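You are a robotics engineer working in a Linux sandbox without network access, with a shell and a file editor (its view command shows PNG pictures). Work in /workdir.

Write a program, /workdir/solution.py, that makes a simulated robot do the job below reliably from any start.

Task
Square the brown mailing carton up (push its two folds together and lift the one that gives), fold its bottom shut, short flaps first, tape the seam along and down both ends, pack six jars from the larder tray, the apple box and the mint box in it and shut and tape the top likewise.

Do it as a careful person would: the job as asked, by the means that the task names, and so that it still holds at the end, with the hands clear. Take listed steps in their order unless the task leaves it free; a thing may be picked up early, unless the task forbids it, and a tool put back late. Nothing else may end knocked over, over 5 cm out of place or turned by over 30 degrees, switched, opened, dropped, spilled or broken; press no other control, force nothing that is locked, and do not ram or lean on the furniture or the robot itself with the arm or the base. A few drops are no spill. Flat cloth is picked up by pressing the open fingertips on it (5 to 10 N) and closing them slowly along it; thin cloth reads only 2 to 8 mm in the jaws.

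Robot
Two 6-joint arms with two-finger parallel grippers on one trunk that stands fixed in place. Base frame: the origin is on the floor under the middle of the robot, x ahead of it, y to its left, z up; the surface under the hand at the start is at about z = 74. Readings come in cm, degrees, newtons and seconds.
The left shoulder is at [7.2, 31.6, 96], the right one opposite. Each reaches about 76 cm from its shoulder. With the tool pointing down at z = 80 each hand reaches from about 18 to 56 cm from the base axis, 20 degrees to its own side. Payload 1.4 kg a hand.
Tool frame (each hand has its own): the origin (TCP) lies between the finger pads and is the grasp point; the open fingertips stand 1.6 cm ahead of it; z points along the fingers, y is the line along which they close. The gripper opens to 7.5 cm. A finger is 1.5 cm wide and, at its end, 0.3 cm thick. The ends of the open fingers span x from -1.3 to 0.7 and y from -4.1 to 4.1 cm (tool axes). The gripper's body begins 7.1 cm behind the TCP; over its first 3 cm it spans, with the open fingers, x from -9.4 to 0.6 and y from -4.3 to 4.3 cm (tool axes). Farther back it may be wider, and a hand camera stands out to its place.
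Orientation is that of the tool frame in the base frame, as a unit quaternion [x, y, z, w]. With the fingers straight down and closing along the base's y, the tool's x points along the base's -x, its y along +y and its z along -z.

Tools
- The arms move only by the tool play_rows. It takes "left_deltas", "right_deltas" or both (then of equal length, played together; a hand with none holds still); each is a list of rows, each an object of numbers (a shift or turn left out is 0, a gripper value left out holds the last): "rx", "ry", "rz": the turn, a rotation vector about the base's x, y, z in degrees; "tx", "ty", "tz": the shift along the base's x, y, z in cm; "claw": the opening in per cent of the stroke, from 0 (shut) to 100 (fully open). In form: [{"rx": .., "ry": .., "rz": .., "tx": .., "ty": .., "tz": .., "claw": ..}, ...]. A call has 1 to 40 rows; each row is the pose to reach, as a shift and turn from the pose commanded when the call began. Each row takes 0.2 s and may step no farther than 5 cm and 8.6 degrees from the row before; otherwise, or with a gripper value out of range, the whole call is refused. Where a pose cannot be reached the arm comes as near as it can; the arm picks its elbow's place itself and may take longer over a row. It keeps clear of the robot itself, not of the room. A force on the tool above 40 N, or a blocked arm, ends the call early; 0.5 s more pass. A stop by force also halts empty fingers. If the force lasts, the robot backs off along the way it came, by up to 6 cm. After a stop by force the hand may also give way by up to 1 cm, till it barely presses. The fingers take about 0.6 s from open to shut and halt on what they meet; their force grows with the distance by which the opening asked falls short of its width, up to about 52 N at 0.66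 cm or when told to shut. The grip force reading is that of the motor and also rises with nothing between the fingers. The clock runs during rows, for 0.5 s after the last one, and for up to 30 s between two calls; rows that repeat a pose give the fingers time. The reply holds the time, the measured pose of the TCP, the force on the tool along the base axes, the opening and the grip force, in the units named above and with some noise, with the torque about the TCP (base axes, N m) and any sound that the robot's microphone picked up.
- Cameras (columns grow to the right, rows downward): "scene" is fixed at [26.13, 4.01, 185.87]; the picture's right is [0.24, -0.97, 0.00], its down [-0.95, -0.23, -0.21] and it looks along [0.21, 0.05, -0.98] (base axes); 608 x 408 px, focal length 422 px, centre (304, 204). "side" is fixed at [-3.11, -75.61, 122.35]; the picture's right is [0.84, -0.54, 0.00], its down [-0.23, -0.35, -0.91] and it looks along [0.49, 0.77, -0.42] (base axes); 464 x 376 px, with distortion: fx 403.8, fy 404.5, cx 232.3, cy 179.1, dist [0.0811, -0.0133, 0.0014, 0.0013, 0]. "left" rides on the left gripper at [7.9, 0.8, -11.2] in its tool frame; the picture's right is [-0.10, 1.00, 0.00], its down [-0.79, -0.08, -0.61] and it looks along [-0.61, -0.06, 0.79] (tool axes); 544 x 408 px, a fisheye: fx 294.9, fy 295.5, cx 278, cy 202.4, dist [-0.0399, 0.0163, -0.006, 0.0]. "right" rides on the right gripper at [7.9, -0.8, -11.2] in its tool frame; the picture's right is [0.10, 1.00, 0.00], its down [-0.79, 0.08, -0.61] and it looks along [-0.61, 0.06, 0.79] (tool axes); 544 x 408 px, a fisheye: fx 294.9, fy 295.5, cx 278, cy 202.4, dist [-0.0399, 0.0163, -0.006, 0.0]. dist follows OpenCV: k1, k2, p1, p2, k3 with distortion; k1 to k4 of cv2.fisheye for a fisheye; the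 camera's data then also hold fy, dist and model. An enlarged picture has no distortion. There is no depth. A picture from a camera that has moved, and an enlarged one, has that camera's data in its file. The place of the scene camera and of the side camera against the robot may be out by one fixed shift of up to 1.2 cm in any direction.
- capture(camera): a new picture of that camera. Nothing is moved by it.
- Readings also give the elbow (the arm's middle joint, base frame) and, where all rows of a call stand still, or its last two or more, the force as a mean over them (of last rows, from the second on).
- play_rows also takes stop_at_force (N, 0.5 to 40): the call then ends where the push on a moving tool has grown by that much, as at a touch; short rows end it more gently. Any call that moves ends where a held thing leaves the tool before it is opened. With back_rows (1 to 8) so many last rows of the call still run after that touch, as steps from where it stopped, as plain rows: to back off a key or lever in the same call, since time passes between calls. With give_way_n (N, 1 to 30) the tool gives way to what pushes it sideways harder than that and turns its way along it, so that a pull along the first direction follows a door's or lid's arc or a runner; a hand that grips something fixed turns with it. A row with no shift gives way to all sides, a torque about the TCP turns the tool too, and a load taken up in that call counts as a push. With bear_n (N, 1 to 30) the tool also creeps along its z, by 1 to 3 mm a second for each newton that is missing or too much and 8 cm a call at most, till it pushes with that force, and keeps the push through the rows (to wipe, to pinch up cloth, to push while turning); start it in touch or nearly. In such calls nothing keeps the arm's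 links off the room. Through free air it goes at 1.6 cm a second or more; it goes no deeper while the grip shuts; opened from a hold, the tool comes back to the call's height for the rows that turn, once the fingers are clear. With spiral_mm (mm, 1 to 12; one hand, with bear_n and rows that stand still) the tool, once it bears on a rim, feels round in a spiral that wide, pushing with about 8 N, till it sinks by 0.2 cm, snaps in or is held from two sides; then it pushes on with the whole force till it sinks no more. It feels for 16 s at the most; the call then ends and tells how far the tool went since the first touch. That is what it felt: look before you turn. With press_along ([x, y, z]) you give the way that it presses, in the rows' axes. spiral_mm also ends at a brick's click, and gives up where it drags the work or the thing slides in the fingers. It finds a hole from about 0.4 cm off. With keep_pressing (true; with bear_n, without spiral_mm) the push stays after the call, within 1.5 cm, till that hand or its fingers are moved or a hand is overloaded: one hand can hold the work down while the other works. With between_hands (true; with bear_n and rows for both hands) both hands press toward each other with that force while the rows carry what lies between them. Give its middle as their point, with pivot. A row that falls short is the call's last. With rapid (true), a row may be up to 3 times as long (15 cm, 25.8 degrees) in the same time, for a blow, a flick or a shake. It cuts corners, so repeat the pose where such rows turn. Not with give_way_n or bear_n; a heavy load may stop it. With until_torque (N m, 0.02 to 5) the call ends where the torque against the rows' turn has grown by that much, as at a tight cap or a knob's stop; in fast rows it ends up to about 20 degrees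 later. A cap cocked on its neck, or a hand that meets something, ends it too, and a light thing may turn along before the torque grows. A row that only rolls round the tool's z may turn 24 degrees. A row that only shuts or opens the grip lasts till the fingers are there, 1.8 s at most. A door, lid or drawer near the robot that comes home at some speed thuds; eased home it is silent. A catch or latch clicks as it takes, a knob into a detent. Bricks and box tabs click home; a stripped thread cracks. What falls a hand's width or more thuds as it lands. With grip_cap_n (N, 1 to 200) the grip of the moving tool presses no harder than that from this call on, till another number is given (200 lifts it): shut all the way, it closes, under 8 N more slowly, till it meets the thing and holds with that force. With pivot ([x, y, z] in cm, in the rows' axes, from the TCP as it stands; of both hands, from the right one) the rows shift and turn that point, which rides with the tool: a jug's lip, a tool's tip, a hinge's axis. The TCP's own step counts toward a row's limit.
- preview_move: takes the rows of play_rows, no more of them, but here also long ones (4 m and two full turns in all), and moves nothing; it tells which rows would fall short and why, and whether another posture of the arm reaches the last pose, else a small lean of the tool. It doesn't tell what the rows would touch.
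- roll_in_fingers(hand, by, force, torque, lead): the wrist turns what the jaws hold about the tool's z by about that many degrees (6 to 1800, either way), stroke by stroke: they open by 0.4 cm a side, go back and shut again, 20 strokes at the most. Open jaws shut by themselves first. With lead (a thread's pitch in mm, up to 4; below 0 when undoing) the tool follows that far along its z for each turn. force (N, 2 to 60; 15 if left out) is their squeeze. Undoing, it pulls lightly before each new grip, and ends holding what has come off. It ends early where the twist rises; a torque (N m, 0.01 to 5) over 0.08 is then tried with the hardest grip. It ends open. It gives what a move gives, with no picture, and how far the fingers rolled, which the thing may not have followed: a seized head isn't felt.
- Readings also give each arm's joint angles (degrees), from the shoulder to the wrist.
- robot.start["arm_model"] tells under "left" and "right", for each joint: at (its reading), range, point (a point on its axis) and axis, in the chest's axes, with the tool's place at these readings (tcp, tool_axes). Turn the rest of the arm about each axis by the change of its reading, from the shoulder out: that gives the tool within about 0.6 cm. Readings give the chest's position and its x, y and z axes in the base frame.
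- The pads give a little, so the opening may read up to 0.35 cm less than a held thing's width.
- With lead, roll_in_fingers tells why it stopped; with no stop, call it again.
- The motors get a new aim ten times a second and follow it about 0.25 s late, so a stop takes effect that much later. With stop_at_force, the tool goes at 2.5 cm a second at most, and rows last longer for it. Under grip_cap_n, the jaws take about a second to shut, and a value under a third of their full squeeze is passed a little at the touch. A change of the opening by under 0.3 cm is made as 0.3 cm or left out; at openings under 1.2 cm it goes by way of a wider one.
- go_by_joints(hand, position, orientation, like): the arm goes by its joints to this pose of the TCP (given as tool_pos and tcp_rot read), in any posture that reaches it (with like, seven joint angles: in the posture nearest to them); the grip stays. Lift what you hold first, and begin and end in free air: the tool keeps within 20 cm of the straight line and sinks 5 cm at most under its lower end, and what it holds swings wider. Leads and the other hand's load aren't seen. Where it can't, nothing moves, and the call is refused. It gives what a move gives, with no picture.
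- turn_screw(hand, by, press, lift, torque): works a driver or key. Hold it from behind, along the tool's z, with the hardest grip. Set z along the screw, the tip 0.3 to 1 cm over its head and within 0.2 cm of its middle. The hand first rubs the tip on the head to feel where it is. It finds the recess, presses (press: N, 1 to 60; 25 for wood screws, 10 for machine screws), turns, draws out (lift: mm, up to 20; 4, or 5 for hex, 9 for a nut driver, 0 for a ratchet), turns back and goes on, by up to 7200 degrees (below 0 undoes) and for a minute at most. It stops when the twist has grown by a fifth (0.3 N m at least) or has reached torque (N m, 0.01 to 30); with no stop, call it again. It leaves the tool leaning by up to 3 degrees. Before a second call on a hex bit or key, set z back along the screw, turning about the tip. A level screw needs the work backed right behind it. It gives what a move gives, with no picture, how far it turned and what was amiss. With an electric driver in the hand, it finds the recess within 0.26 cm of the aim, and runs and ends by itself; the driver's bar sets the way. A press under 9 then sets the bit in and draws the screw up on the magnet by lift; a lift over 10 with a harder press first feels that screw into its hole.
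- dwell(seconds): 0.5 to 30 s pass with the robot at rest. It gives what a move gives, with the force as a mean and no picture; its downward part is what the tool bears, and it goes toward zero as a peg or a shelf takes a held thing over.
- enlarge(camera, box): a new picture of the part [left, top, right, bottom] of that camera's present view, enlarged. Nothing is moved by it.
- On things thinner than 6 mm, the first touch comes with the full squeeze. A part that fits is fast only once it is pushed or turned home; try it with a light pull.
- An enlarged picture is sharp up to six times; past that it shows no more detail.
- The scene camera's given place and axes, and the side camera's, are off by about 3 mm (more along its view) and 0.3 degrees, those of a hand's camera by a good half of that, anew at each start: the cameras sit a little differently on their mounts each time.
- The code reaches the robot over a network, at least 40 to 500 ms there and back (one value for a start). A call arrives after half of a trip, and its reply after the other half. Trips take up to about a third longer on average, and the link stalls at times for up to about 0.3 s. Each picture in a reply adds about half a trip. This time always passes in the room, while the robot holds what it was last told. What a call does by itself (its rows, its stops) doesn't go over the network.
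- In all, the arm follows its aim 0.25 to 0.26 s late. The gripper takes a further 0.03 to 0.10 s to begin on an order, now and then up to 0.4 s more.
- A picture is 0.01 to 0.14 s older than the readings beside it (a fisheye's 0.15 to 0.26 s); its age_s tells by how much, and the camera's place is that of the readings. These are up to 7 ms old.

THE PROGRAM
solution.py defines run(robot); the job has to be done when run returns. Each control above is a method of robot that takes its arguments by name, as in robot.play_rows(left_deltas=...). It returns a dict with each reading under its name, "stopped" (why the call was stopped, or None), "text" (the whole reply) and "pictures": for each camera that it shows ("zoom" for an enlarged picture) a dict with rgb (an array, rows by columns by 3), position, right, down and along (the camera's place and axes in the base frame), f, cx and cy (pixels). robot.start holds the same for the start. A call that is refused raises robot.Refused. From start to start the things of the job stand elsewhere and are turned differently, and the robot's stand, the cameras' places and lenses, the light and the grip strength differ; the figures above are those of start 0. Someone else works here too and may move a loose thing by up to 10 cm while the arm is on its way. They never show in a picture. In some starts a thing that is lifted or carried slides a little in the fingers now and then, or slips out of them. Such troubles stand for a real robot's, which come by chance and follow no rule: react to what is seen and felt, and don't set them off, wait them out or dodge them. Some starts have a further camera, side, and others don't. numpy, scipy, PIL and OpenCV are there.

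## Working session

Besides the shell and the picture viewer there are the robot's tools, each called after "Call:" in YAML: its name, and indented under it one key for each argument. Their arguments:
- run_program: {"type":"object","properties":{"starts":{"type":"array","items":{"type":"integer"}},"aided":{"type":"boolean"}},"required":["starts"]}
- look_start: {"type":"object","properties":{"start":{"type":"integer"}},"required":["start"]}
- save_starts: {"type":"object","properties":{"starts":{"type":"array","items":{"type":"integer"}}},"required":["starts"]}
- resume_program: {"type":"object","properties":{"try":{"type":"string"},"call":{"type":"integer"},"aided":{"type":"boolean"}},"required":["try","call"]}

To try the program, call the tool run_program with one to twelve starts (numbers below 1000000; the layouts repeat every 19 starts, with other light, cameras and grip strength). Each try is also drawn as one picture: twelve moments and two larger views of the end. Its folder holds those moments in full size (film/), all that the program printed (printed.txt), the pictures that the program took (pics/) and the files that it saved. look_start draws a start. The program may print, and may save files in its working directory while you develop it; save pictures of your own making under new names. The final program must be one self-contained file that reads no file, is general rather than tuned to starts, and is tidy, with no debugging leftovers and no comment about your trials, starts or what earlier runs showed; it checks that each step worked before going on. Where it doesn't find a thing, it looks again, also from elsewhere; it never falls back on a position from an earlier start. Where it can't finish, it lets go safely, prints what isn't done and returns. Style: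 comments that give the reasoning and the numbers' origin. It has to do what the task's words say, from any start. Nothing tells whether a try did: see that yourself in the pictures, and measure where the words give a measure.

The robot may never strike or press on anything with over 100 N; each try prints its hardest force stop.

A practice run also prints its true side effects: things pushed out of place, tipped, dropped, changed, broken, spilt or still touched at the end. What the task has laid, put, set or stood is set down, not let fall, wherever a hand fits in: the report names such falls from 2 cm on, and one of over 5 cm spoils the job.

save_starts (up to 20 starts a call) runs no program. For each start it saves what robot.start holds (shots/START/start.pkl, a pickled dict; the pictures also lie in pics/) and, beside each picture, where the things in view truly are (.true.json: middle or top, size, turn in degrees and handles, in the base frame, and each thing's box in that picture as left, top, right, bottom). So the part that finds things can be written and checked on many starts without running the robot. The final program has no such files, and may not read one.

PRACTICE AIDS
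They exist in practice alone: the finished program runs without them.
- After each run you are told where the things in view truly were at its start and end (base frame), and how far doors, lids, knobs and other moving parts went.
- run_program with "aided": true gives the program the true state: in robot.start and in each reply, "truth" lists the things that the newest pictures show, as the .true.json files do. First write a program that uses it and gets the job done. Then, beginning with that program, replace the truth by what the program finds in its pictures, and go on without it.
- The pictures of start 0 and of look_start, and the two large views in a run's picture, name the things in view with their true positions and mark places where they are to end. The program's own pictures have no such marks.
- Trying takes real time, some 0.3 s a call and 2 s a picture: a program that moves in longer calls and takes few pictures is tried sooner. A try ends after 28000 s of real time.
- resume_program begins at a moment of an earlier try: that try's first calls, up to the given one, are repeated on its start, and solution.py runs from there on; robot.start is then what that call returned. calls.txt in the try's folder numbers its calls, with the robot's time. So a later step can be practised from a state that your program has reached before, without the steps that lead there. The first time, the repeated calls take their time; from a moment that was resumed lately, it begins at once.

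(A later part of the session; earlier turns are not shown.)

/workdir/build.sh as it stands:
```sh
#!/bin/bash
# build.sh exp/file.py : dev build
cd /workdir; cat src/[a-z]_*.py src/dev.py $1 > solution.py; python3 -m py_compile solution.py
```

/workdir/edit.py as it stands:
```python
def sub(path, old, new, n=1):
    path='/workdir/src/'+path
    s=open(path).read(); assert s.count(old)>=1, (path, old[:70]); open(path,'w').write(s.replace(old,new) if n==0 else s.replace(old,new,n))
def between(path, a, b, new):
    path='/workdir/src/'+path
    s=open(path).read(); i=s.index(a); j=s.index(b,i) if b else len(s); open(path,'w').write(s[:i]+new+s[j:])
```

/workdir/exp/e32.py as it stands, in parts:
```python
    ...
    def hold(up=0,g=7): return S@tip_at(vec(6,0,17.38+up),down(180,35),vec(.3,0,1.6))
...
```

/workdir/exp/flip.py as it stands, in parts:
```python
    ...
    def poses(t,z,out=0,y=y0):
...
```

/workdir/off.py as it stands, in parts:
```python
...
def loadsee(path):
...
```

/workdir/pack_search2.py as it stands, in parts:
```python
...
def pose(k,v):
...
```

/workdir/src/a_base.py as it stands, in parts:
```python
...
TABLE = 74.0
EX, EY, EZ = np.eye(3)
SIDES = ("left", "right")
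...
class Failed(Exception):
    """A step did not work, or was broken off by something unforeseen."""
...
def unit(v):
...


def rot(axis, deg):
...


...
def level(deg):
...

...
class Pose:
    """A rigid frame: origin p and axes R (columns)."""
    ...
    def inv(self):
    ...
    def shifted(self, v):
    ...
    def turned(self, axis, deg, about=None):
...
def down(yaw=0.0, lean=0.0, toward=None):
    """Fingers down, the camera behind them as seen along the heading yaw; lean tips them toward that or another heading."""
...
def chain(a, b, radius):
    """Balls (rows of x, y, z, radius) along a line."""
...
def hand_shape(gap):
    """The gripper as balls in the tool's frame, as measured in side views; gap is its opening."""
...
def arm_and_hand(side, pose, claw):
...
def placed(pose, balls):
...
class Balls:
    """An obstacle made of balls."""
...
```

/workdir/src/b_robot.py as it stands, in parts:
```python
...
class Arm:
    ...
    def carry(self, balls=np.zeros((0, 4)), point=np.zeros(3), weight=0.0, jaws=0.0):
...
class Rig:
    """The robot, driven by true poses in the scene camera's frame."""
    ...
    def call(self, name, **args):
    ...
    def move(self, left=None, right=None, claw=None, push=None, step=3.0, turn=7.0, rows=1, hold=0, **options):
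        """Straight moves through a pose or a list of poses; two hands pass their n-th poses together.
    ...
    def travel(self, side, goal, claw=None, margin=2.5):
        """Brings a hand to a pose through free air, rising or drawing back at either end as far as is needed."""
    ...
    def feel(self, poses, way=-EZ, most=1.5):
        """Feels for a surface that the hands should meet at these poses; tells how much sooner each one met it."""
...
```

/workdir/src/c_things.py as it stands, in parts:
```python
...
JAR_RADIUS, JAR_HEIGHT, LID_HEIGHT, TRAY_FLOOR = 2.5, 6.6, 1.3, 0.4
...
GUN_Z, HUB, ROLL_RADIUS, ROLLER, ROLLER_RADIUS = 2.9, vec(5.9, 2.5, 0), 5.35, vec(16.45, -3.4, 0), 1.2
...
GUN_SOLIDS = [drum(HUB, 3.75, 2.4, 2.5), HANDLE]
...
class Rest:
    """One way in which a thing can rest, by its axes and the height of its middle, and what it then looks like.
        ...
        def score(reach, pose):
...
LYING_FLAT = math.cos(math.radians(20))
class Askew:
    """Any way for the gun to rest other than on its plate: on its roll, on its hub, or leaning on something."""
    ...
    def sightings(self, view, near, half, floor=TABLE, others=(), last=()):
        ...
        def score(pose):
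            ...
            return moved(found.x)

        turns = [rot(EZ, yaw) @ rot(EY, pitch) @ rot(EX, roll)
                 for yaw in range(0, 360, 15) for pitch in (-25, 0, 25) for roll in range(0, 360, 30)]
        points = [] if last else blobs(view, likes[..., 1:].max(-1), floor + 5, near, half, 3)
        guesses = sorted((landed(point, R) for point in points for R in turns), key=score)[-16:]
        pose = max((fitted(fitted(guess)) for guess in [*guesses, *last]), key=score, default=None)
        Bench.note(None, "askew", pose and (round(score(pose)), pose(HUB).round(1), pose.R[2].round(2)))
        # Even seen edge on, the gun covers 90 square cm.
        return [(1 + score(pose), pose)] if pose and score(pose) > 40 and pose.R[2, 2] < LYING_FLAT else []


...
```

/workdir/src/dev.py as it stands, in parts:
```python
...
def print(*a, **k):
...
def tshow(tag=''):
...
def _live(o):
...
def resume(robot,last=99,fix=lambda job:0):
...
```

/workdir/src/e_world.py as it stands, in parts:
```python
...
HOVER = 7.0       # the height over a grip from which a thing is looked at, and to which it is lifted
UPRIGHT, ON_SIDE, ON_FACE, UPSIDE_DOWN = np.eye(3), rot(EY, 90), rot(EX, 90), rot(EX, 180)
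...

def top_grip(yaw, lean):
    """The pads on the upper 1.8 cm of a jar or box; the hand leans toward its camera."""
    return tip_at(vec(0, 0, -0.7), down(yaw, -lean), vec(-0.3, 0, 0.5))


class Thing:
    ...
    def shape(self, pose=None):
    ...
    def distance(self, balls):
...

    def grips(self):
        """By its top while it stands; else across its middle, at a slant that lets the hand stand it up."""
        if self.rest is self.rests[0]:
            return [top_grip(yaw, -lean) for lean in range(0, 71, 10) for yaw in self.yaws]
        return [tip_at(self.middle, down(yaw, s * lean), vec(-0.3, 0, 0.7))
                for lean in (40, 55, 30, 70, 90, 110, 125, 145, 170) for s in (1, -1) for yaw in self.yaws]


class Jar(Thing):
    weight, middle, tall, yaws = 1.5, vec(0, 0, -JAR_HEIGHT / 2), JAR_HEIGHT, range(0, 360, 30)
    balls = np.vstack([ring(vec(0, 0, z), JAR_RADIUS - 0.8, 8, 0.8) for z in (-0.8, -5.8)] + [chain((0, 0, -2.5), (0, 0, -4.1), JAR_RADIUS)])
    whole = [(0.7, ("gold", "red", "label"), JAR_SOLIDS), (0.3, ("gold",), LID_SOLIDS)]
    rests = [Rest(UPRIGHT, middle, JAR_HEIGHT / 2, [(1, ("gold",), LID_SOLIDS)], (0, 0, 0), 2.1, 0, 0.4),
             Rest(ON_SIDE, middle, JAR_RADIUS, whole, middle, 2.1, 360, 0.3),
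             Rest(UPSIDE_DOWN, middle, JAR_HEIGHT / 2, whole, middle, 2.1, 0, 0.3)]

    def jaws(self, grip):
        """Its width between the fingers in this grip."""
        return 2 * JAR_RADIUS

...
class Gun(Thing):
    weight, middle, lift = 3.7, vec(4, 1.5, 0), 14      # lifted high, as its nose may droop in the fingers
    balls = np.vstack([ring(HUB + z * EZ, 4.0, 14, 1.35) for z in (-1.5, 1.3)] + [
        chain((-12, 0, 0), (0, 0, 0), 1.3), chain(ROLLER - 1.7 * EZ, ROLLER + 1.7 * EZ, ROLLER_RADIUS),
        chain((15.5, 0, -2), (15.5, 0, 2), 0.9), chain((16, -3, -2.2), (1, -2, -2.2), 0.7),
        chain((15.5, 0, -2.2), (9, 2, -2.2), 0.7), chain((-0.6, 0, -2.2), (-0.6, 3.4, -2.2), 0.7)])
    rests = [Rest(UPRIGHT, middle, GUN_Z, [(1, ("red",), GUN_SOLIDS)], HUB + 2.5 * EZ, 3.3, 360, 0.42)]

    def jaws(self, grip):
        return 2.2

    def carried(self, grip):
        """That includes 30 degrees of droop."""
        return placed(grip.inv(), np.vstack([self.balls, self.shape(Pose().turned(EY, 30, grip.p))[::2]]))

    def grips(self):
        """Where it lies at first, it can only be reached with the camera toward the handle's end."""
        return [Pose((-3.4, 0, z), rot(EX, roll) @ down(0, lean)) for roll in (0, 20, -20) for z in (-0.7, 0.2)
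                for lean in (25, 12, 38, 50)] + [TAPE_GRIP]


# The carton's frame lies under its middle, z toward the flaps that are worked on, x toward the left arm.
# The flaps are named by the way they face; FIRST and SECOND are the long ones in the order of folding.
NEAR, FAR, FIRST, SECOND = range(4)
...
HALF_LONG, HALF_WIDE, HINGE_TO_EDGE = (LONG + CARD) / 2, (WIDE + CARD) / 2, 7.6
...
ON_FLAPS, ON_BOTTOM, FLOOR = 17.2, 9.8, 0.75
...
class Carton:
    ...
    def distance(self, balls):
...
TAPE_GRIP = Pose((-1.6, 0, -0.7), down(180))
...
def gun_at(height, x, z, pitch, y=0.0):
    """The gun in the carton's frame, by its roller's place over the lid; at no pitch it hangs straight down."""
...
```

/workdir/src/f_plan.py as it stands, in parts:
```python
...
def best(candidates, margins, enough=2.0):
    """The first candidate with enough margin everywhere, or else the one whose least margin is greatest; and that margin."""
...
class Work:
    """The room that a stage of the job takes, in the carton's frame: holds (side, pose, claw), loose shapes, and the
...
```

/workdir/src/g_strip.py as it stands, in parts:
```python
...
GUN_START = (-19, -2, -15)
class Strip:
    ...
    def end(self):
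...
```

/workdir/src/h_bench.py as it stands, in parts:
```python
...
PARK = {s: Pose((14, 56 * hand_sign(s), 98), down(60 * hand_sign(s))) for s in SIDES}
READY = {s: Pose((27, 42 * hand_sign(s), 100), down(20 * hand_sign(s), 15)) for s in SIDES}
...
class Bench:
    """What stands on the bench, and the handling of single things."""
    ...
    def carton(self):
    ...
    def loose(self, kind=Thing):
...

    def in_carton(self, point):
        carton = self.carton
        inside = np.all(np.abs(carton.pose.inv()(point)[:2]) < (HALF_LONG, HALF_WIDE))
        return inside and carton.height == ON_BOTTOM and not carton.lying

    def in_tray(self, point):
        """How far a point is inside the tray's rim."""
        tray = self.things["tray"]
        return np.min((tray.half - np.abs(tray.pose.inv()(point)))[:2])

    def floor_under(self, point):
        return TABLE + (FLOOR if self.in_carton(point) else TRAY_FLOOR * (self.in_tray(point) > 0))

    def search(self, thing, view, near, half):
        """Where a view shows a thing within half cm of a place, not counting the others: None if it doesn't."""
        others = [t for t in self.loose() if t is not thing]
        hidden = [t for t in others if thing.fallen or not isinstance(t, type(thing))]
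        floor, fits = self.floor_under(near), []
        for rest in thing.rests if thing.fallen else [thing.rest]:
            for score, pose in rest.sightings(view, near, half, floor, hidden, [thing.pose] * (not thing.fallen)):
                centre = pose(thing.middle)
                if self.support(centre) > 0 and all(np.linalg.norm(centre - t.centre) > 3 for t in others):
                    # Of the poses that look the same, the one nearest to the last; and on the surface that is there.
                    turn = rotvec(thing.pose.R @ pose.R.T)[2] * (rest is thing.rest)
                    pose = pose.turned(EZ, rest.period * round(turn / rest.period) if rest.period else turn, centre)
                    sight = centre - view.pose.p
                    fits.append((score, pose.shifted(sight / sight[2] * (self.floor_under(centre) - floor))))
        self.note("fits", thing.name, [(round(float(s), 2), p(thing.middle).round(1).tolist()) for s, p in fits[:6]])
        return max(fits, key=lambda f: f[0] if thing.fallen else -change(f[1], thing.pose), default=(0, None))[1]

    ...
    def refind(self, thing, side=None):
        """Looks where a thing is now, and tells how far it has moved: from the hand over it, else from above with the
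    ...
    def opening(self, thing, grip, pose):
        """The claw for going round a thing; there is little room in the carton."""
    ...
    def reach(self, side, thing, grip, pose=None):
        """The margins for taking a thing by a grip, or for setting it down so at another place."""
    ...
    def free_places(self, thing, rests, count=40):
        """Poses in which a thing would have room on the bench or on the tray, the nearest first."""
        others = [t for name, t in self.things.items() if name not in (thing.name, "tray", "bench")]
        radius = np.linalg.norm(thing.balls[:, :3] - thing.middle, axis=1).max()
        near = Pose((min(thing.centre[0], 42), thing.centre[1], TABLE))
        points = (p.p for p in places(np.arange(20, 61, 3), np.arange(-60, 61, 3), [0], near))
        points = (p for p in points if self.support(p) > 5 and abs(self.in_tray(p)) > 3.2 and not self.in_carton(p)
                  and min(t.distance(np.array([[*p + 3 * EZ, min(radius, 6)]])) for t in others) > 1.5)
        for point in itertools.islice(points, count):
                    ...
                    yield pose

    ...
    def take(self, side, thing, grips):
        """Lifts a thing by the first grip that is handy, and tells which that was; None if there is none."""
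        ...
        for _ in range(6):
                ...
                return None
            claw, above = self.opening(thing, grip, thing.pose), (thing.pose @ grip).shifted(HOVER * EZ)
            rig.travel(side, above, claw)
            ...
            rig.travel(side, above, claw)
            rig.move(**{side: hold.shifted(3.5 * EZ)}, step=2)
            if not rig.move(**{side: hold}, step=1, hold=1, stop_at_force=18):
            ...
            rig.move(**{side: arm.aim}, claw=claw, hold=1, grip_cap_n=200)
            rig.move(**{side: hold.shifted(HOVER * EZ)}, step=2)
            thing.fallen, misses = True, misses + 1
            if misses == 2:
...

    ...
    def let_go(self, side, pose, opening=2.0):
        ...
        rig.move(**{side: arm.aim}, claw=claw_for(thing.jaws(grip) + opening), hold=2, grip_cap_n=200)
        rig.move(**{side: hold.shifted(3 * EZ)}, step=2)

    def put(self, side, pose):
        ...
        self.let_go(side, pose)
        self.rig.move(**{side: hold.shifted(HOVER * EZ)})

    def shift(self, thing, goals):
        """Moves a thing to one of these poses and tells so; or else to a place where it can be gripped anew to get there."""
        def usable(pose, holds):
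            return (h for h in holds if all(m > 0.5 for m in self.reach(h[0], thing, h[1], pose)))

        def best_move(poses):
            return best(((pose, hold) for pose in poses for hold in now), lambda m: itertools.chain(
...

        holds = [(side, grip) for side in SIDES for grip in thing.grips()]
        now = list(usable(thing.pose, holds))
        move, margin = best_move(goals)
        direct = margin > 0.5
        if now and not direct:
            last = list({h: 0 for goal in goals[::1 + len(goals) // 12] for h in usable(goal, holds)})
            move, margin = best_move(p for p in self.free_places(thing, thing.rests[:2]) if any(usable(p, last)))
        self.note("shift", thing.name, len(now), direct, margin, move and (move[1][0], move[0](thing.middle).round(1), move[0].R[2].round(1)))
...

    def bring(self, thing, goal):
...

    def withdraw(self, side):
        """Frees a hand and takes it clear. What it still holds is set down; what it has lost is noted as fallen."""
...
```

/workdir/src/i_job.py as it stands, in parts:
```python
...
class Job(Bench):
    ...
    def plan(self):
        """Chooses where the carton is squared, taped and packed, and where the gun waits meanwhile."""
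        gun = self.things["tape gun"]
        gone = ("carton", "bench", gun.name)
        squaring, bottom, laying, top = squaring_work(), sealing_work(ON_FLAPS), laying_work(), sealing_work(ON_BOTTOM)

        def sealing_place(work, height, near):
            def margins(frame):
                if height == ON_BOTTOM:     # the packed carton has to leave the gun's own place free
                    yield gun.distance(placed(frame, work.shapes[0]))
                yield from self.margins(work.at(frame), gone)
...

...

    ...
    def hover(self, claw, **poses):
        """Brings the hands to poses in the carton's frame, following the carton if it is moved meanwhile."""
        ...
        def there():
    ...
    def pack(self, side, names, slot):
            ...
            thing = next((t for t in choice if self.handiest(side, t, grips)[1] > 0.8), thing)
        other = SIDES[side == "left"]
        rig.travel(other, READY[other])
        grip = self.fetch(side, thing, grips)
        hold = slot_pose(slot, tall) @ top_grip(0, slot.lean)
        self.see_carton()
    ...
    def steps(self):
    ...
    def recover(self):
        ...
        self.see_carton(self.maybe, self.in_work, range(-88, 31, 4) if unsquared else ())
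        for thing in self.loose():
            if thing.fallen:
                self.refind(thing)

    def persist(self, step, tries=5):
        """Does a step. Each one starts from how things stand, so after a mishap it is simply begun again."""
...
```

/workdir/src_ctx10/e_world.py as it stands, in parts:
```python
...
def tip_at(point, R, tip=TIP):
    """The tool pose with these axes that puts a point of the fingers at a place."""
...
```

```bash
cd /workdir; cat > k.py <<'E'
exec(open('/workdir/edit.py').read())
sub('c_things.py','''        # Even seen edge on, the gun covers 90 square cm.
        return [(1 + score(pose), pose)] if pose and score(pose) > 40 and pose.R[2, 2] < LYING_FLAT else []''','''        # Seen edge on and with glare on the tape, the gun still makes 35 square cm; no other thing makes more than 0.
        return [(score(pose), pose)] if pose and score(pose) > 15 and pose.R[2, 2] < LYING_FLAT else []''')
sub('e_world.py','''    rests = [Rest(UPRIGHT, middle, GUN_Z, [(1, ("red",), GUN_SOLIDS)], HUB + 2.5 * EZ, 3.3, 360, 0.42)]

''','''    rests = [Rest(UPRIGHT, middle, GUN_Z, [(1, ("red",), GUN_SOLIDS)], HUB + 2.5 * EZ, 3.3, 360, 0.42),
             Askew(rot(EY, -20.6) @ rot(EX, -90))]      # on its roll and the end of its handle

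    @property
    def rest(self):
        return self.rests[int(self.pose.R[2, 2] < LYING_FLAT)]

''')
between('e_world.py','''    def grips(self):
        """Where it lies at first''','''# The carton's frame lies under''','''    def grips(self):
        """By the handle. Where it lies at first, it can only be reached with the camera toward the handle's end."""
        if self.rest is self.rests[0]:
            return [Pose((-3.4, 0, z), rot(EX, roll) @ down(0, lean)) for roll in (0, 20, -20) for z in (-0.7, 0.2)
                    for lean in (25, 12, 38, 50)] + [TAPE_GRIP] + [Pose((-3.4, 0, -0.7), down(180, lean)) for lean in (15, 30)]
        grips = [Pose((x, 0, 0), rot(EX, face + roll) @ down(yaw, lean)) @ Pose(0.5 * EZ)
                 for roll in (0, 20, -20) for x in (-3.6, -6) for face in (0, 90, 180, 270)
                 for yaw, lean in ((0, 25), (0, 45), (0, 10), (180, 0), (180, 25), (180, -25))]
        head = Balls(self.balls[self.balls[:, 0] + self.balls[:, 3] > 1.4])
        return [g for g in grips if (self.pose @ g).R[2, 2] < -0.3 and head.distance(placed(g, hand_shape(5.2))) > 0.5]


def toppled(pose, angle=90):
    """The gun that stands on its roll, tipped over toward its plate."""
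    way = unit(pose.R[:, 2] * (-1, -1, 0))
    return pose.turned(np.cross(EZ, way), angle, pose(HUB) + 2.4 * way - ROLL_RADIUS * EZ)


''')
sub('e_world.py','''def top_grip(''','''def backed_off(hold, distance):
    """A hold left straight upward; but along the fingers, as far as one of them lies under what they grip."""
    y, z = hold.R[:, 1], hold.R[:, 2]
    return hold.shifted(distance * unit(EZ - y * y[2] - abs(y[2]) * z))


def top_grip(''')
sub('e_world.py','''chain((15.5, 0, -2.2), (9, 2, -2.2), 0.7), chain((-0.6, 0, -2.2), (-0.6, 3.4, -2.2), 0.7)])''','''chain((15.5, 0, -2.2), (9, 2, -2.2), 0.7), chain((-1, -0.8, -2.2), (-1, 3, -2.2), 0.7)])''')
sub('e_world.py','''        head = Balls(self.balls[self.balls[:, 0] + self.balls[:, 3] > 1.4])''','''        head = Balls(self.balls[self.balls[:, 1:3].any(1)])     # all that is not on the handle's axis''')
sub('h_bench.py','''            claw, above = self.opening(thing, grip, thing.pose), (thing.pose @ grip).shifted(HOVER * EZ)''','''            claw, above = self.opening(thing, grip, thing.pose), backed_off(thing.pose @ grip, HOVER)''')
sub('h_bench.py','''{side: hold.shifted(3.5 * EZ)}, step=2)''','''{side: backed_off(hold, 3.5)}, step=2)''')
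sub('h_bench.py','''            rig.move(**{side: hold.shifted(HOVER * EZ)}, step=2)
            thing.fallen, misses''','''            rig.move(**{side: backed_off(hold, HOVER)}, step=2)
            thing.fallen, misses''')
sub('h_bench.py','''        rig.move(**{side: hold.shifted(3 * EZ)}, step=2)''','''        rig.move(**{side: backed_off(hold, 3)}, step=2)''')
sub('h_bench.py','''        self.rig.move(**{side: hold.shifted(HOVER * EZ)})''','''        self.rig.move(**{side: backed_off(hold, HOVER)})''')
between('h_bench.py','''    def in_carton(''','''    def in_tray(''','''    def over_carton(self, point):
        return not self.carton.lying and np.all(np.abs(self.carton.pose.inv()(point)[:2]) < (HALF_LONG, HALF_WIDE))

    def in_carton(self, point):
        return self.over_carton(point) and self.carton.height == ON_BOTTOM and self.carton.angles[FIRST] < 30

''')
between('h_bench.py','''    def floor_under(''','''    def search(''','''    def floor_under(self, point):
        if self.over_carton(point):
            return TABLE + (FLOOR if self.in_carton(point) else self.carton.height + 0.25)
        return TABLE + TRAY_FLOOR * (self.in_tray(point) > 0)

''')
sub('h_bench.py','''        floor, fits = self.floor_under(near), []''','''        floor, fits = TABLE if isinstance(view, BenchMap) else self.floor_under(near), []''')
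sub('h_bench.py','''and not self.in_carton(p)
''','''and not self.over_carton(p)
''')
sub('h_bench.py','''    def shift(self, thing, goals):
        """Moves a thing to one of these poses and tells so; or else to a place where it can be gripped anew to get there."""
        def usable(pose, holds):
            return (h for h in holds if all(m > 0.5 for m in self.reach(h[0], thing, h[1], pose)))

''','''    def usable(self, thing, pose, holds=None):
        """Those of the holds (side, grip), or of all that there are, by which a thing can be handled at this pose."""
        holds = itertools.product(SIDES, thing.grips()) if holds is None else holds
        return (hold for hold in holds if all(m > 0.5 for m in self.reach(hold[0], thing, hold[1], pose)))

    def make_way(self, side):
        """Takes the other hand aside, unless it holds something down."""
        other = SIDES[side == "left"]
        if not self.rig.arms[other].push.any():
            self.rig.travel(other, READY[other])

    def shift(self, thing, goals):
        """Moves a thing to one of these poses and tells so; or else to a place where it can be gripped anew to get there."""
''')
sub('h_bench.py','''        holds = [(side, grip) for side in SIDES for grip in thing.grips()]
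        now = list(usable(thing.pose, holds))
''','''        now = list(self.usable(thing, thing.pose))
''')
sub('h_bench.py','''for h in usable(goal, holds)})''','''for h in self.usable(thing, goal)})''')
sub('h_bench.py','''if any(usable(p, last)))''','''if any(self.usable(thing, p, last)))''')
sub('h_bench.py','''        other = SIDES[side == "left"]
        if not self.rig.arms[other].push.any():
            self.rig.travel(other, READY[other])
        if self.take(side, thing, [grip]) is None:''','''        self.make_way(side)
        if self.take(side, thing, [grip]) is None:''')
sub('i_job.py','''        other = SIDES[side == "left"]
        rig.travel(other, READY[other])
        grip = self.fetch''','''        self.make_way(side)
        grip = self.fetch''')
sub('h_bench.py','''    def withdraw(self, side):''','''    # ---- righting a fallen tape gun

    def room_for(self, gun, poses):
        """The margins for the gun to pass through these poses and stay at the last."""
        return self.margins(Work([], [gun.shape(p) for p in poses], poses[-1](np.array([HUB, ROLLER]))), (gun.name, "bench"))

    def room_to_topple(self, gun, pose):
        return min(self.room_for(gun, [toppled(pose, angle) for angle in (30, 60, 90)]))

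    def fingertips_to(self, gun, start, end):
        """Brings the shut fingertips of the handier arm to 2 cm over a point; tells its side and its poses at both points."""
        def margins(way):
            side, first, last = way
            yield from self.margins(Work([(side, p, 0) for p in (first, last, first.shifted(4 * EZ))], [], []), (gun.name,))
            yield 2 * gun.distance(arm_and_hand(side, first.shifted(2 * EZ), 0))

        ways = ((side, tip_at(start, R), tip_at(end, R)) for lean in range(0, 61, 10) for side in SIDES
                for toward in range(-90, 91, 30) for roll in (0, 45, -45, 90, -90) for R in [down(toward + roll, lean, toward)])
        (side, first, last), margin = best(ways, margins)
        self.note("fingertips", side, start, end, first.R[:, 2], margin)
        if margin < 0.5:
            raise Failed("the tape gun is out of reach")
        self.make_way(side)
        self.rig.travel(side, first.shifted(4 * EZ), 0)
        self.rig.move(**{side: first.shifted(2 * EZ)}, step=1)
        return side, first, last

    def topple(self, gun):
        """Pushed high up on its roll, it tips before it slides; past 25 degrees it goes on by itself."""
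        top, way = gun.pose(HUB) + 3.5 * EZ, unit(gun.pose.R[:, 2] * (-1, -1, 0))
        side, first, last = self.fingertips_to(gun, top - 5.5 * way, top + 4 * way)
        self.rig.move(**{side: [first, last]}, step=0.7)
        self.rig.move(**{side: last.shifted(5 * EZ)})
        gun.pose = toppled(gun.pose)

    def drag(self, gun):
        """Rubber fingertips on the hub hold better than the gun does on the bench: draws it to where it can be gripped."""
        def margins(shift):
            yield from self.room_for(gun, [gun.pose.shifted(t * shift) for t in (0.4, 0.7, 1)])
            yield 2 * any(self.usable(gun, gun.pose.shifted(0.8 * shift))) + np.linalg.norm(shift) / 100

        shift, _ = best((d * level(h) for d in (6, 10, 14, 18) for h in range(90, 271, 15)), margins)
        hub = gun.pose(HUB) + (GUN_Z * abs(gun.pose.R[2, 2]) + ROLL_RADIUS * np.linalg.norm(gun.pose.R[2, :2])) * EZ
        side, first, last = self.fingertips_to(gun, hub, hub + shift)
        rise = self.rig.feel({side: first.shifted(0.8 * EZ)}, most=2.3).get(side, -2) + 0.8
        self.rig.move(**{side: first.shifted(rise * EZ)}, push=-7 * EZ, rows=2)
        self.rig.move(**{side: last.shifted(rise * EZ)}, push=6 * unit(shift) - 7 * EZ, step=1)
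        self.rig.move(**{side: last.shifted(4 * EZ)}, push=0)
        gun.pose = gun.pose.shifted(shift)

    def right_gun(self, gun):
        """Brings the gun to lie on its plate within reach. From its hub it gets there by way of its roll."""
        for _ in range(7):
            handy, on_edge = any(self.usable(gun, gun.pose)), abs(gun.pose.R[2, 2]) < 0.25
            self.note("right gun", gun.pose(HUB), gun.pose.R[2], handy, on_edge and self.room_to_topple(gun, gun.pose))
            if handy and gun.rest is gun.rests[0]:
                return
            if on_edge and self.room_to_topple(gun, gun.pose) > 0.5 * handy - 3 * (not handy):
                self.topple(gun)
            elif handy:
                self.shift(gun, [*self.free_places(gun, gun.rests[:1]),
                                 *(p for p in self.free_places(gun, gun.rests[1:], 120) if self.room_to_topple(gun, p) > 2)])
            else:
                self.drag(gun)
            gun.fallen = True
            self.refind(gun)
        raise Failed("the tape gun cannot be laid on its plate")

    def withdraw(self, side):''')
sub('i_job.py','''        for thing in self.loose():
            if thing.fallen:
                self.refind(thing)
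''','''        gun = self.things["tape gun"]
        for thing in sorted(self.loose(), key=lambda t: -t.weight):
            # The gun may have hit the boxes as it fell.
            thing.fallen |= gun.fallen and isinstance(thing, Box) and thing.name not in self.packed
            if thing.fallen:
                self.refind(thing)
        self.right_gun(gun)
''')
E
python3 k.py; cat > k.py <<'E'
exec(open('off.py').read())
import time
class R: start=None
def load(run,k):
    N,o=pickle.load(open('/workdir/runs/%s/ck_%s.pkl'%(run,k),'rb')); job=_live(o); rig=job.rig; rig.left,rig.right=rig.arms['left'],rig.arms['right']; return job
Bench.note=lambda s,*w: print('   ',*[x.round(1) if isinstance(x,np.ndarray) else x for x in w])
for run,ck,f in (('065_start61',5,'065_start61/find182'),('065_start43',16,'065_start43/find576'),('065_start43',5,'064_start43/find370')):
    job=load(run,ck); v,D=loadsee('runs/'+f); job.things.clear(); job.things.update(D['things']); gun=job.things['tape gun']
    for s in SIDES: a=job.rig.arms[s]; a.aim=a.at=PARK[s]; a.push=np.zeros(3)
    gun.pose=job.search(gun,v,D['near'],D['half']); t0=time.time()
    print(f,len(gun.grips()),'usable',len(list(job.usable(gun,gun.pose))),'room',job.room_to_topple(gun,gun.pose))
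    job.rig.travel=lambda *a,**k:0; job.rig.move=lambda *a,**k:0; job.rig.feel=lambda *a,**k:{}; job.refind=lambda *a:0
    job.take=lambda side,thing,grips: (print('    take',side,grips[0].p,grips[0].R[:,2],grips[0].R[:,0]),grips[0])[1]
    job.put=lambda side,pose: setattr(gun,'pose',pose)
    try: job.right_gun(gun)
    except Failed as e: print('FAILED',e)
    print('cpu',time.time()-t0)
E
OMP_NUM_THREADS=1 python3 k.py
```

```text
    askew (36, array([ 63.8, -29.8,  79.4]), array([ 0.35, -0.94,  0.04]))
    fits tape gun [(36.25, [65.1, -31.5, 79.7])]
[0] 0s search tape gun F scene moved [ 6.5 -6.6] up [ 0.3 -0.9  0. ] 
065_start61/find182 33 usable 2 room 1.571400052918858
    right gun [ 63.8 -29.8  79.4] [ 0.3 -0.9  0. ] True 1.571400052918858
    fingertips right [ 59.5 -33.3  82.9] [ 66.9 -27.3  82.9] [ 0.4 -0.2 -0.9] 3.5744634121673897
    right gun [ 69.8 -25.   76.5] [-0.  0.  1.] False False
    fingertips right [ 69.8 -25.   79.6] [ 52.4 -29.6  79.6] [ 0.5 -0.  -0.9] 3.425278359917982
    right gun [ 52.4 -29.6  76.5] [-0.  0.  1.] False False
    fingertips right [ 52.4 -29.6  79.6] [ 42.4 -29.6  79.6] [ 0.  0. -1.] 5.006404292401022
    right gun [ 42.4 -29.6  76.5] [-0.  0.  1.] False False
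    fingertips right [ 42.4 -29.6  79.6] [ 37.2 -26.6  79.6] [ 0.  0. -1.] 5.060328153366276
    right gun [ 37.2 -26.6  76.5] [-0.  0.  1.] True False
cpu 1.9681222438812256
    askew (71, array([ 63.2, -24.8,  79.4]), array([ 0.31, -0.95,  0.02]))
    fits tape gun [(70.94, [65.3, -24.5, 79.7])]
[0] 0s search tape gun F scene moved [11.6  5.5] up [ 0.3 -1.   0. ] 
065_start43/find576 35 usable 0 room -0.440932835686499
    right gun [ 63.2 -24.8  79.4] [ 0.3 -1.   0. ] False -0.440932835686499
    fingertips right [ 64.  -30.2  82.9] [ 62.7 -20.8  82.9] [ 0.3 -0.  -0.9] 5.157761569321381
    right gun [ 62.1 -17.1  76.4] [-0.  0.  1.] False False
    fingertips right [ 62.1 -17.1  79.4] [ 44.7 -21.8  79.4] [ 0.3 -0.2 -0.9] 2.1898487397127155
    right gun [ 44.7 -21.8  76.4] [-0.  0.  1.] False False
    fingertips right [ 44.7 -21.8  79.4] [ 40.1 -39.2  79.4] [ 0.  0. -1.] 4.760318854517127
    right gun [ 40.1 -39.2  76.4] [-0.  0.  1.] False False
    fingertips right [ 40.1 -39.2  79.4] [ 40.1 -21.2  79.4] [ 0.  0. -1.] 4.240129843064125
    right gun [ 40.1 -21.2  76.4] [-0.  0.  1.] False False
    fingertips right [ 40.1 -21.2  79.4] [ 40.1 -39.2  79.4] [ 0.  0. -1.] 4.240129843064128
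    right gun [ 40.1 -39.2  76.4] [-0.  0.  1.] False False
    fingertips right [ 40.1 -39.2  79.4] [ 40.1 -21.2  79.4] [ 0.  0. -1.] 4.240129843064125
    right gun [ 40.1 -21.2  76.4] [-0.  0.  1.] False False
    fingertips right [ 40.1 -21.2  79.4] [ 40.1 -39.2  79.4] [ 0.  0. -1.] 4.240129843064128
FAILED the tape gun cannot be laid on its plate
cpu 1.9589011669158936
    askew (82, array([ 34.3, -25.3,  78.8]), array([-0.36, -0.37, -0.86]))
    fits tape gun [(82.37, [32.7, -24.2, 79.9])]
[0] 0s search tape gun F scene moved [-8.3 14.8] up [-0.4 -0.4 -0.9] 
064_start43/find370 39 usable 13 room 2.015364395695059
    right gun [ 34.3 -25.3  78.8] [-0.4 -0.4 -0.9] True False
    shift tape gun 13 True 2.0120920293686098 ('left', array([59.7,  9.9, 79.6]), array([ 0.4, -0.9,  0. ]))
    take left [-5.79  0.43  0.15] [0.42 0.85 0.31] [-0.91  0.4   0.14]
    right gun [61.5  8.8 79.3] [ 0.4 -0.9  0. ] True 3.6566137958295126
    fingertips left [64.3 13.6 82.8] [59.5  5.3 82.8] [ 0.3 -0.2 -0.9] 2.5322240170474504
    right gun [57.7  2.1 76.4] [ 0. -0.  1.] True False
cpu 5.974897623062134
```

```bash
cd /workdir; cat > k2.py <<'E'
exec(open('/workdir/edit.py').read())
sub('e_world.py','pose(HUB) + 2.4 * way - ROLL_RADIUS * EZ)','pose(HUB) + GUN_Z * way - ROLL_RADIUS * EZ)')
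sub('h_bench.py','''            yield 2 * any(self.usable(gun, gun.pose.shifted(0.8 * shift))) + np.linalg.norm(shift) / 100
''','''            # Failing that, it is drawn toward the middle of the arms' reach.
            yield 2 if any(self.usable(gun, gun.pose.shifted(0.8 * shift))) else 1 - abs((gun.centre + shift)[0] - 40) / 40
''')
E
python3 k2.py; OMP_NUM_THREADS=1 python3 k.py | grep -v "askew\|fits\|search"
```

```text
065_start61/find182 33 usable 2 room 1.1826579964238106
    right gun [ 63.8 -29.8  79.4] [ 0.3 -0.9  0. ] True 1.1826579964238106
    fingertips right [ 59.5 -33.3  82.9] [ 66.9 -27.3  82.9] [ 0.4 -0.2 -0.9] 3.5744634121673897
    right gun [ 70.2 -24.7  77. ] [-0.  0.  1.] False False
    fingertips right [ 70.2 -24.7  80.1] [ 52.8 -29.3  80.1] [ 0.5 -0.  -0.9] 2.05936636316698
    right gun [ 52.8 -29.3  77. ] [-0.  0.  1.] False False
    fingertips right [ 52.8 -29.3  80.1] [ 47.  -30.9  80.1] [ 0.  0. -1.] 4.550858221451364
    right gun [ 47.  -30.9  77. ] [-0.  0.  1.] True False
cpu 1.8501996994018555
065_start43/find576 35 usable 0 room -0.4312170373359152
    right gun [ 63.2 -24.8  79.4] [ 0.3 -1.   0. ] False -0.4312170373359152
    fingertips right [ 64.  -30.2  82.9] [ 62.7 -20.8  82.9] [ 0.3 -0.  -0.9] 5.157761569321381
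    right gun [ 62.  -16.6  76.9] [-0.  0.  1.] False False
    fingertips right [ 62.  -16.6  79.9] [ 49.9 -23.6  79.9] [ 0.3 -0.  -0.9] 2.3237000707525155
    right gun [ 49.9 -23.6  76.9] [-0.  0.  1.] True False
cpu 0.8517100811004639
064_start43/find370 39 usable 13 room 2.0365443462760924
    right gun [ 34.3 -25.3  78.8] [-0.4 -0.4 -0.9] True False
    shift tape gun 13 True 2.0120920293686098 ('left', array([59.7,  9.9, 79.6]), array([ 0.4, -0.9,  0. ]))
    take left [-5.79  0.43  0.15] [0.42 0.85 0.31] [-0.91  0.4   0.14]
    right gun [61.5  8.8 79.3] [ 0.4 -0.9  0. ] True 3.188978892551532
    fingertips left [64.3 13.6 82.8] [59.5  5.3 82.8] [ 0.3 -0.2 -0.9] 2.5322240170474504
    right gun [57.4  1.7 76.9] [ 0. -0.  1.] True False
cpu 6.241915225982666
```

```bash
cd /workdir; cat > exp/drops.py <<'E'
DROP=[None]
_play3=Rig.play
def _dropping(self,tracks,**o):
    if DROP[0] is not None and self.right.jaws and 'right' in tracks:
        n=len(tracks['right'])
        if DROP[0]>=n: DROP[0]-=n
        else:
            k=DROP[0]; DROP[0]=None; self.right.jaws=0
            t=tracks['right'][:k+2]; g=t[k][0]@TAPE_GRIP.inv(); print('DROP at hub',g(HUB).round(0),'x',g.R[:,0].round(1),'z',g.R[:,2].round(1))
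            try: _play3(self,{'right':t[:k]+[(p,60,f) for p,c,f in t[k:]]},**o)
            except Failed: pass
            self.right.carry(); self.call('dwell',seconds=1)
            raise Failed('dropped')
    return _play3(self,tracks,**o)
Rig.play=_dropping
def drops(job,n,seed):
    rng=np.random.default_rng(seed); gun=job.things['tape gun']; h=job.carton.height
    for i in range(n):
        job.persist(lambda: job.bring(gun,job.parking))
        back=rng.random()<0.4; k=int(rng.integers(3,34)); print('--- round',i,'back' if back else 'forth',k)
        try:
            DROP[0]=None if back else k
            job.take('right',gun,[TAPE_GRIP])
            if back:
                job.rig.travel('right',job.carton.pose@gun_at(h,16,6,30)@TAPE_GRIP); DROP[0]=k
                job.rig.move(right=job.carton.pose@gun_at(h,-6,8,0)@TAPE_GRIP)
            else: job.hover(0,right=gun_at(h,*GUN_START)@TAPE_GRIP)
            job.put('right',job.parking); DROP[0]=None
        except Failed as e:
            print('MISHAP',e); DROP[0]=None; first=[1]
            def step():
                if first: first.pop(); raise Failed('recover')
                job.bring(gun,job.parking)
            job.persist(step,4)
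            print('RECOVERED'); tshow()
def with_drops(robot,upto,n,seed):
    def fix(job):
        s=job.steps()[:upto+1]; job.steps=lambda: s+[('drops',lambda: drops(job,n,seed))]
        p=job.persist; job.persist=lambda step,tries=5: p(step,1 if step.__name__=='<lambda>' and 'drops' in step.__code__.co_names else tries) if hasattr(step,'__name__') else p(step,tries)
    return resume(robot,99,fix)
E
cat exp/drops.py > exp/x.py; echo "
def run(robot): with_drops(robot,6,5,1)" >> exp/x.py; ./build.sh exp/x.py; python3 dryall.py 1 2>&1 | tail -3
```

```text
[220] 0s shift jar 6 22 True 6.73 ('left', array([38. , 27. , 77.3]), array([0., 0., 1.]))
[258] 0s shift mint box 4 True 1.9 ('right', array([ 41. , -57. ,  77.6]), array([0., 0., 1.]))
[345] 0s shift tape gun 18 True 2.65 ('right', array([ 59.1, -37.8,  76.9]), array([0., 0., 1.]))
```

Call:
resume_program:
  try: "065_start61"
  call: 159
  aided: true

```text
start 61: the program ran to its end; ended at 523 s after 137 calls; force stops 0; side effects: none; picture: runs/066_start61/film.png
truly, at the start (base frame, cm): brown mailing carton middle [46.8, -1.4, 74.2], turned -110.0 degrees; jar middle [54.5, 17.3, 77.7], turned -99.0 degrees; brown mailing carton inside top [42.8, 0.0, 81.8], turned -110.0 degrees; jar middle [54.5, 25.7, 77.7], turned -81.0 degrees; jar middle [62.4, 17.3, 77.7], turned -81.0 degrees; jar middle [62.4, 25.7, 77.7], turned -90.0 degrees; jar middle [46.6, 25.7, 77.7], turned -99.0 degrees; jar middle [46.6, 17.3, 77.7], turned -90.0 degrees; apple box middle [48.8, -52.2, 77.6], turned -100.0 degrees; mint box middle [63.3, -55.7, 77.6], turned -74.0 degrees; brown mailing carton back bottom flap middle [33.6, -12.6, 75.1], turned to 0.0 degrees (shut 90.0, open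 0.0); brown mailing carton right bottom flap middle [32.7, -16.0, 74.4], turned to -0.0 degrees (shut 90.0, open 0.0); brown mailing carton back wall middle [41.7, -15.5, 75.1], turned to 178.0 degrees (shut 90.0, open 0.0); brown mailing carton right wall middle [40.5, -18.9, 74.4], turned to 2.0 degrees (shut 90.0, open 0.0); brown mailing carton front bottom flap middle [38.7, 1.5, 74.2], turned to 0.0 degrees (shut 90.0, open 0.0); brown mailing carton back top flap middle [49.8, -18.5, 75.1], turned to 0.0 degrees (shut 90.0, open 0.0)
truly, at the end (base frame, cm): brown mailing carton middle [39.8, -7.3, 86.4], turned -40.0 degrees; jar middle [54.5, 17.3, 77.7], turned -99.0 degrees; brown mailing carton inside top [44.7, -1.4, 90.6], turned -40.0 degrees; jar middle [54.5, 25.7, 77.7], turned -81.0 degrees; jar middle [62.4, 17.3, 77.7], turned -81.0 degrees; jar middle [62.4, 25.7, 77.7], turned -90.0 degrees; jar middle [46.6, 25.7, 77.7], turned -99.0 degrees; jar middle [46.6, 17.3, 77.7], turned -90.0 degrees; apple box middle [48.8, -52.2, 77.6], turned -100.0 degrees; mint box middle [63.3, -55.7, 77.6], turned -74.0 degrees; red tape gun middle [37.0, -47.9, 76.9], turned 40.0 degrees; brown mailing carton left wall middle [36.3, 5.7, 86.4], turned to 88.5 degrees (shut 90.0, open 0.0); brown mailing carton left bottom flap middle [39.2, 3.1, 90.8], turned to 90.0 degrees (shut 90.0, open 0.0); larder tray middle [54.5, 21.5, 74.7], turned -90.0 degrees; brown mailing carton left top flap middle [36.4, 5.6, 78.2], turned to 1.4 degrees (shut 90.0, open 0.0)
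truly, parts that move: brown mailing carton back bottom flap turns from 90 (shut) to 0 (open) degrees: 0 at the start, -10.9 to 90.4 on the way, 90.3 at the end; brown mailing carton right bottom flap turns from 90 (shut) to 0 (open) degrees: -0 at the start, -0 to 109 on the way, 90 at the end; brown mailing carton back wall turns from 90 (shut) to 0 (open) degrees: 178 at the start, 45 to 178 on the way, 91.5 at the end; brown mailing carton right wall turns from 90 (shut) to 0 (open) degrees: 2 at the start, 2 to 135 on the way, 88.5 at the end; brown mailing carton front bottom flap turns from 90 (shut) to 0 (open) degrees: 0 at the start, -1.4 to 90.3 on the way, 90.3 at the end; brown mailing carton back top flap turns from 90 (shut) to 0 (open) degrees: 0 at the start, 0 to 1.3 on the way, 1.3 at the end; brown mailing carton front top flap turns from 90 (shut) to 0 (open) degrees: 0 at the start, 0 to 1.6 on the way, 1.6 at the end; brown mailing carton left bottom flap turns from 90 (shut) to 0 (open) degrees: 0 at the start, 0 to 105.1 on the way, 90 at the end
FAILED crash AttributeError("Can't get local object 'with_drops.<locals>.fix.<locals>.<lambda>'")
```

```bash
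cd /workdir; grep -v "roller\|fits\|^  File\|^    " runs/066_start61/log.txt | cut -c1-175 | head -60
```

```text
RESUME (np.float64(0.07), -65, '065_start61', 5)
===== 6 tape the bottom call 159 t 0
[161] 303s search tape gun  fisheye moved [-0.3 -0.4] up [0. 0. 1.] | true [ 36.5 -49.4  76.9] yaw 39 tilt 0 err [-0.  -0.3  0. ]
  [166] play_rows STOPPED: stopped in row 25 (right hand): the held thing left the tool; the commanded pose is now th
  [166] | heard: thud
[166] 316s MISHAP a thing slipped out of the right hand
[173] 328s C S at (44.0 -2.8 135) moved [ 2.2 -3.   0. ] 4 s 35/0.20 A [90, 90, 55, 55] sk 0 | err [-0.1 -0.2] -0 A [88, 88, None, 52] sk -2 bad 0.0
[182] 334s askew (145, array([ 78.8, -26.7,  76.9]), array([-0.  , -0.01,  1.  ]))
[182] 334s search tape gun F scene moved [19.8 -3.2] up [0. 0. 1.] 
[189] 334s search apple box F scene moved [ 0. -0.] up [0. 0. 1.] | true [ 49.1 -53.   77.6] yaw -100 tilt 0 err [-0.  -0.3  0. ]
[196] 334s search mint box F scene moved [ 0. -0.] up [0. 0. 1.] | true [ 63.6 -56.5  77.6] yaw -74 tilt 0 err [-0.1 -0.3  0. ]
[196] 334s right gun [ 78.7  -26.66  76.9 ] [0. 0. 1.] False False
[196] 334s fingertips right [ 78.7  -26.66  79.8 ] [ 60.7  -26.66  79.8 ] [ 0.87 -0.   -0.5 ] 1.98
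[218] 370s askew (110, array([ 61.2, -27.2,  77. ]), array([-0.02, -0.04,  1.  ]))
[218] 370s search tape gun F scene moved [1.8 0.1] up [0. 0. 1.] 
[218] 370s right gun [ 61.09 -27.17  76.9 ] [0. 0. 1.] False False
[218] 370s fingertips right [ 61.09 -27.17  79.8 ] [ 55.9  -24.17  79.8 ] [ 0.17 -0.   -0.98] 2.32
[239] 394s askew (99, array([ 54.5, -23.4,  77. ]), array([-0.01, -0.05,  1.  ]))
[239] 394s search tape gun F scene moved [-1.4  0.8] up [0. 0. 1.] 
[239] 394s right gun [ 54.46 -23.43  76.9 ] [0. 0. 1.] True False
[239] 394s shift tape gun 1 True 0.99 ('right', array([ 38.1, -48.3,  76.9]), array([0., 0., 1.]))
[242] 405s askew (101, array([ 54.3, -23.3,  76.9]), array([-0.  , -0.01,  1.  ]))
[242] 405s search tape gun F fisheye moved [-0.3  0. ] up [0. 0. 1.] | true [ 56.8 -26.2  76.9] yaw 112 tilt 0 err [-0.4 -0.2  0. ]
[254] 431s C S at (44.0 -2.8 136) moved [-0.  0.  0.] 0 s 31/0.25 A [90, 90, 55, 55] sk 0 | err [-0.1 -0.3] 0 A [88, None, 52, 52] sk -2 bad 0.0
[256] 437s level second -0.82
[258] 443s search tape gun  fisheye moved [ 0.5 -0.4] up [0. 0. 1.] | true [ 37.3 -49.3  76.9] yaw 39 tilt 0 err [-0.1 -0.4  0. ]
[264] 456s C S at (44.0 -2.9 136) moved [-0.1 -0.   0. ] -0 s 31/0.28 A [90, 90, 90, 90] sk 0 | err [-0.  -0.3] 0 A [90, None, 90, 90] sk -2 bad 0.0
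[265] 456s hub [ 0.26 -0.11 -0.12] 0.45
  [267] | heard: rip
  [268] | heard: rip
  [270] | heard: rip
  [271] | heard: rip
  [276] | heard: rip, rip
  [277] | heard: rip
  [278] | heard: rip
  [279] | heard: rip
  [280] | heard: rip
  [281] | heard: rip
  [283] | heard: snap
[283] 490s strip True 1.0
[295] 520s C ST at (45.0 -2.5 140) moved [-0.5 -0.9  0. ] 4 s 28/0.20 A [90, 90, 90, 90] sk 0 | err [-0.1 -0.2] 0 A [90, None, None, None] sk -1 bad 0.0
Traceback (most recent call last):
AttributeError: Can't get local object 'with_drops.<locals>.fix.<locals>.<lambda>'

FAILED crash AttributeError("Can't get local object 'with_drops.<locals>.fix.<locals>.<lambda>'")
```

```bash
cd /workdir; python3 - <<'E'
s=open('exp/drops.py').read(); i=s.index('def with_drops')
s=s[:i]+'''def with_drops(robot,upto,n,seed):
    steps,persist=Job.steps,Job.persist
    Job.steps=lambda job: steps(job)[:upto+1]+[('drops',functools.partial(drops,job,n,seed))]
    Job.persist=lambda job,step,tries=5: persist(job,step,1 if getattr(step,'func',0) is drops else tries)
    return resume(robot)
'''
open('exp/drops.py','w').write(s)
E
cat exp/drops.py > exp/x.py; echo "
def run(robot): with_drops(robot,6,8,1)" >> exp/x.py; ./build.sh exp/x.py; cat > dl.sh <<'E'
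#!/bin/bash
grep "^--- \|DROP\|MISHAP\|FAILED\|RECOVERED\|right gun\|shift\|fingertips\|STOPPED\|search.*NONE\|Error\|DONE\|leant\|search.*box F.*moved \[[^]]*[1-9]\.[^]]*\] up" runs/$1/log.txt | sed 's/play_rows STOPPED: stopped in//; s/  */ /g; s/\(\.[0-9]\)[0-9]*/\1/g; s/array//g; s/^\(\[[0-9]*\]\) [0-9]*s/\1/' | cut -c1-${2:-120}
E
chmod +x dl.sh; grep "CHECKPOINT 6\|CHECKPOINT 17" runs/065_start{42,58,60,65,66,68}/log.txt
```

```text
runs/065_start42/log.txt:CHECKPOINT 6 call 182 time 386.9
runs/065_start58/log.txt:CHECKPOINT 6 call 205 time 504.5
runs/065_start58/log.txt:CHECKPOINT 17 call 510 time 1242.9
runs/065_start60/log.txt:CHECKPOINT 6 call 222 time 459.0
runs/065_start60/log.txt:CHECKPOINT 17 call 538 time 1098.6
runs/065_start65/log.txt:CHECKPOINT 6 call 183 time 429.0
runs/065_start65/log.txt:CHECKPOINT 17 call 434 time 993.1
runs/065_start66/log.txt:CHECKPOINT 6 call 207 time 479.8
runs/065_start66/log.txt:CHECKPOINT 17 call 518 time 1143.6
runs/065_start68/log.txt:CHECKPOINT 6 call 189 time 442.3
runs/065_start68/log.txt:CHECKPOINT 17 call 459 time 1042.7
```

Call:
resume_program:
  try: "065_start42"
  call: 182
  aided: true

```text
start 42: the program ran to its end; ended at 824 s after 278 calls; force stops 0; side effects: none; picture: runs/067_start42/film.png
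truly, at the start (base frame, cm): brown mailing carton middle [46.8, -1.4, 74.2], turned -110.0 degrees; jar middle [54.5, 17.3, 77.7], turned -99.0 degrees; brown mailing carton inside top [42.8, 0.0, 81.8], turned -110.0 degrees; jar middle [54.5, 25.7, 77.7], turned -81.0 degrees; jar middle [62.4, 17.3, 77.7], turned -81.0 degrees; jar middle [62.4, 25.7, 77.7], turned -90.0 degrees; jar middle [46.6, 25.7, 77.7], turned -99.0 degrees; jar middle [46.6, 17.3, 77.7], turned -90.0 degrees; apple box middle [48.8, -52.2, 77.6], turned -100.0 degrees; mint box middle [63.3, -55.7, 77.6], turned -74.0 degrees; brown mailing carton back bottom flap middle [33.6, -12.6, 75.1], turned to 0.0 degrees (shut 90.0, open 0.0); brown mailing carton right bottom flap middle [32.7, -16.0, 74.4], turned to -0.0 degrees (shut 90.0, open 0.0); brown mailing carton back wall middle [41.7, -15.5, 75.1], turned to 178.0 degrees (shut 90.0, open 0.0); brown mailing carton right wall middle [40.5, -18.9, 74.4], turned to 2.0 degrees (shut 90.0, open 0.0); brown mailing carton front bottom flap middle [38.7, 1.5, 74.2], turned to 0.0 degrees (shut 90.0, open 0.0); brown mailing carton left bottom flap middle [40.2, 4.7, 74.8], turned to 0.0 degrees (shut 90.0, open 0.0)
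truly, at the end (base frame, cm): brown mailing carton middle [37.7, -11.9, 86.4], turned -44.0 degrees; jar middle [54.5, 17.3, 77.7], turned -99.0 degrees; brown mailing carton inside top [43.0, -6.3, 90.6], turned -44.0 degrees; jar middle [54.5, 25.7, 77.7], turned -81.0 degrees; jar middle [62.4, 17.3, 77.7], turned -81.0 degrees; jar middle [62.4, 25.7, 77.7], turned -90.0 degrees; jar middle [46.6, 25.7, 77.7], turned -99.0 degrees; jar middle [46.6, 17.3, 77.7], turned -90.0 degrees; apple box middle [55.7, -60.0, 77.6], turned -138.0 degrees; mint box middle [64.1, -59.8, 77.6], turned -60.0 degrees; brown mailing carton front bottom flap middle [40.3, -9.1, 91.2], turned to 90.3 degrees (shut 90.0, open 0.0); brown mailing carton right bottom flap middle [48.6, -11.6, 90.8], turned to 90.0 degrees (shut 90.0, open 0.0); brown mailing carton front top flap middle [37.7, -11.8, 77.8], turned to 0.4 degrees (shut 90.0, open 0.0); brown mailing carton right wall middle [51.3, -14.3, 86.4], turned to 87.4 degrees (shut 90.0, open 0.0); brown mailing carton left bottom flap middle [37.8, -1.6, 90.8], turned to 90.0 degrees (shut 90.0, open 0.0); brown mailing carton right top flap middle [51.3, -14.3, 78.2], turned to 0.0 degrees (shut 90.0, open 0.0)
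truly, parts that move: brown mailing carton back bottom flap turns from 90 (shut) to 0 (open) degrees: 0 at the start, -11 to 90.4 on the way, 90.3 at the end; brown mailing carton right bottom flap turns from 90 (shut) to 0 (open) degrees: -0 at the start, -0 to 110.6 on the way, 90 at the end; brown mailing carton back wall turns from 90 (shut) to 0 (open) degrees: 178 at the start, 45 to 178 on the way, 92.6 at the end; brown mailing carton right wall turns from 90 (shut) to 0 (open) degrees: 2 at the start, 2 to 135 on the way, 87.4 at the end; brown mailing carton front bottom flap turns from 90 (shut) to 0 (open) degrees: 0 at the start, 0 to 90.3 on the way, 90.3 at the end; brown mailing carton left bottom flap turns from 90 (shut) to 0 (open) degrees: 0 at the start, 0 to 109.7 on the way, 90 at the end; brown mailing carton right top flap turns from 90 (shut) to 0 (open) degrees: -0 at the start, -0 to -0 on the way, 0 at the end; brown mailing carton back top flap turns from 90 (shut) to 0 (open) degrees: 0 at the start, 0 to 1.3 on the way, 1.3 at the end
FAILED 7 drops cannot find the mint box
```

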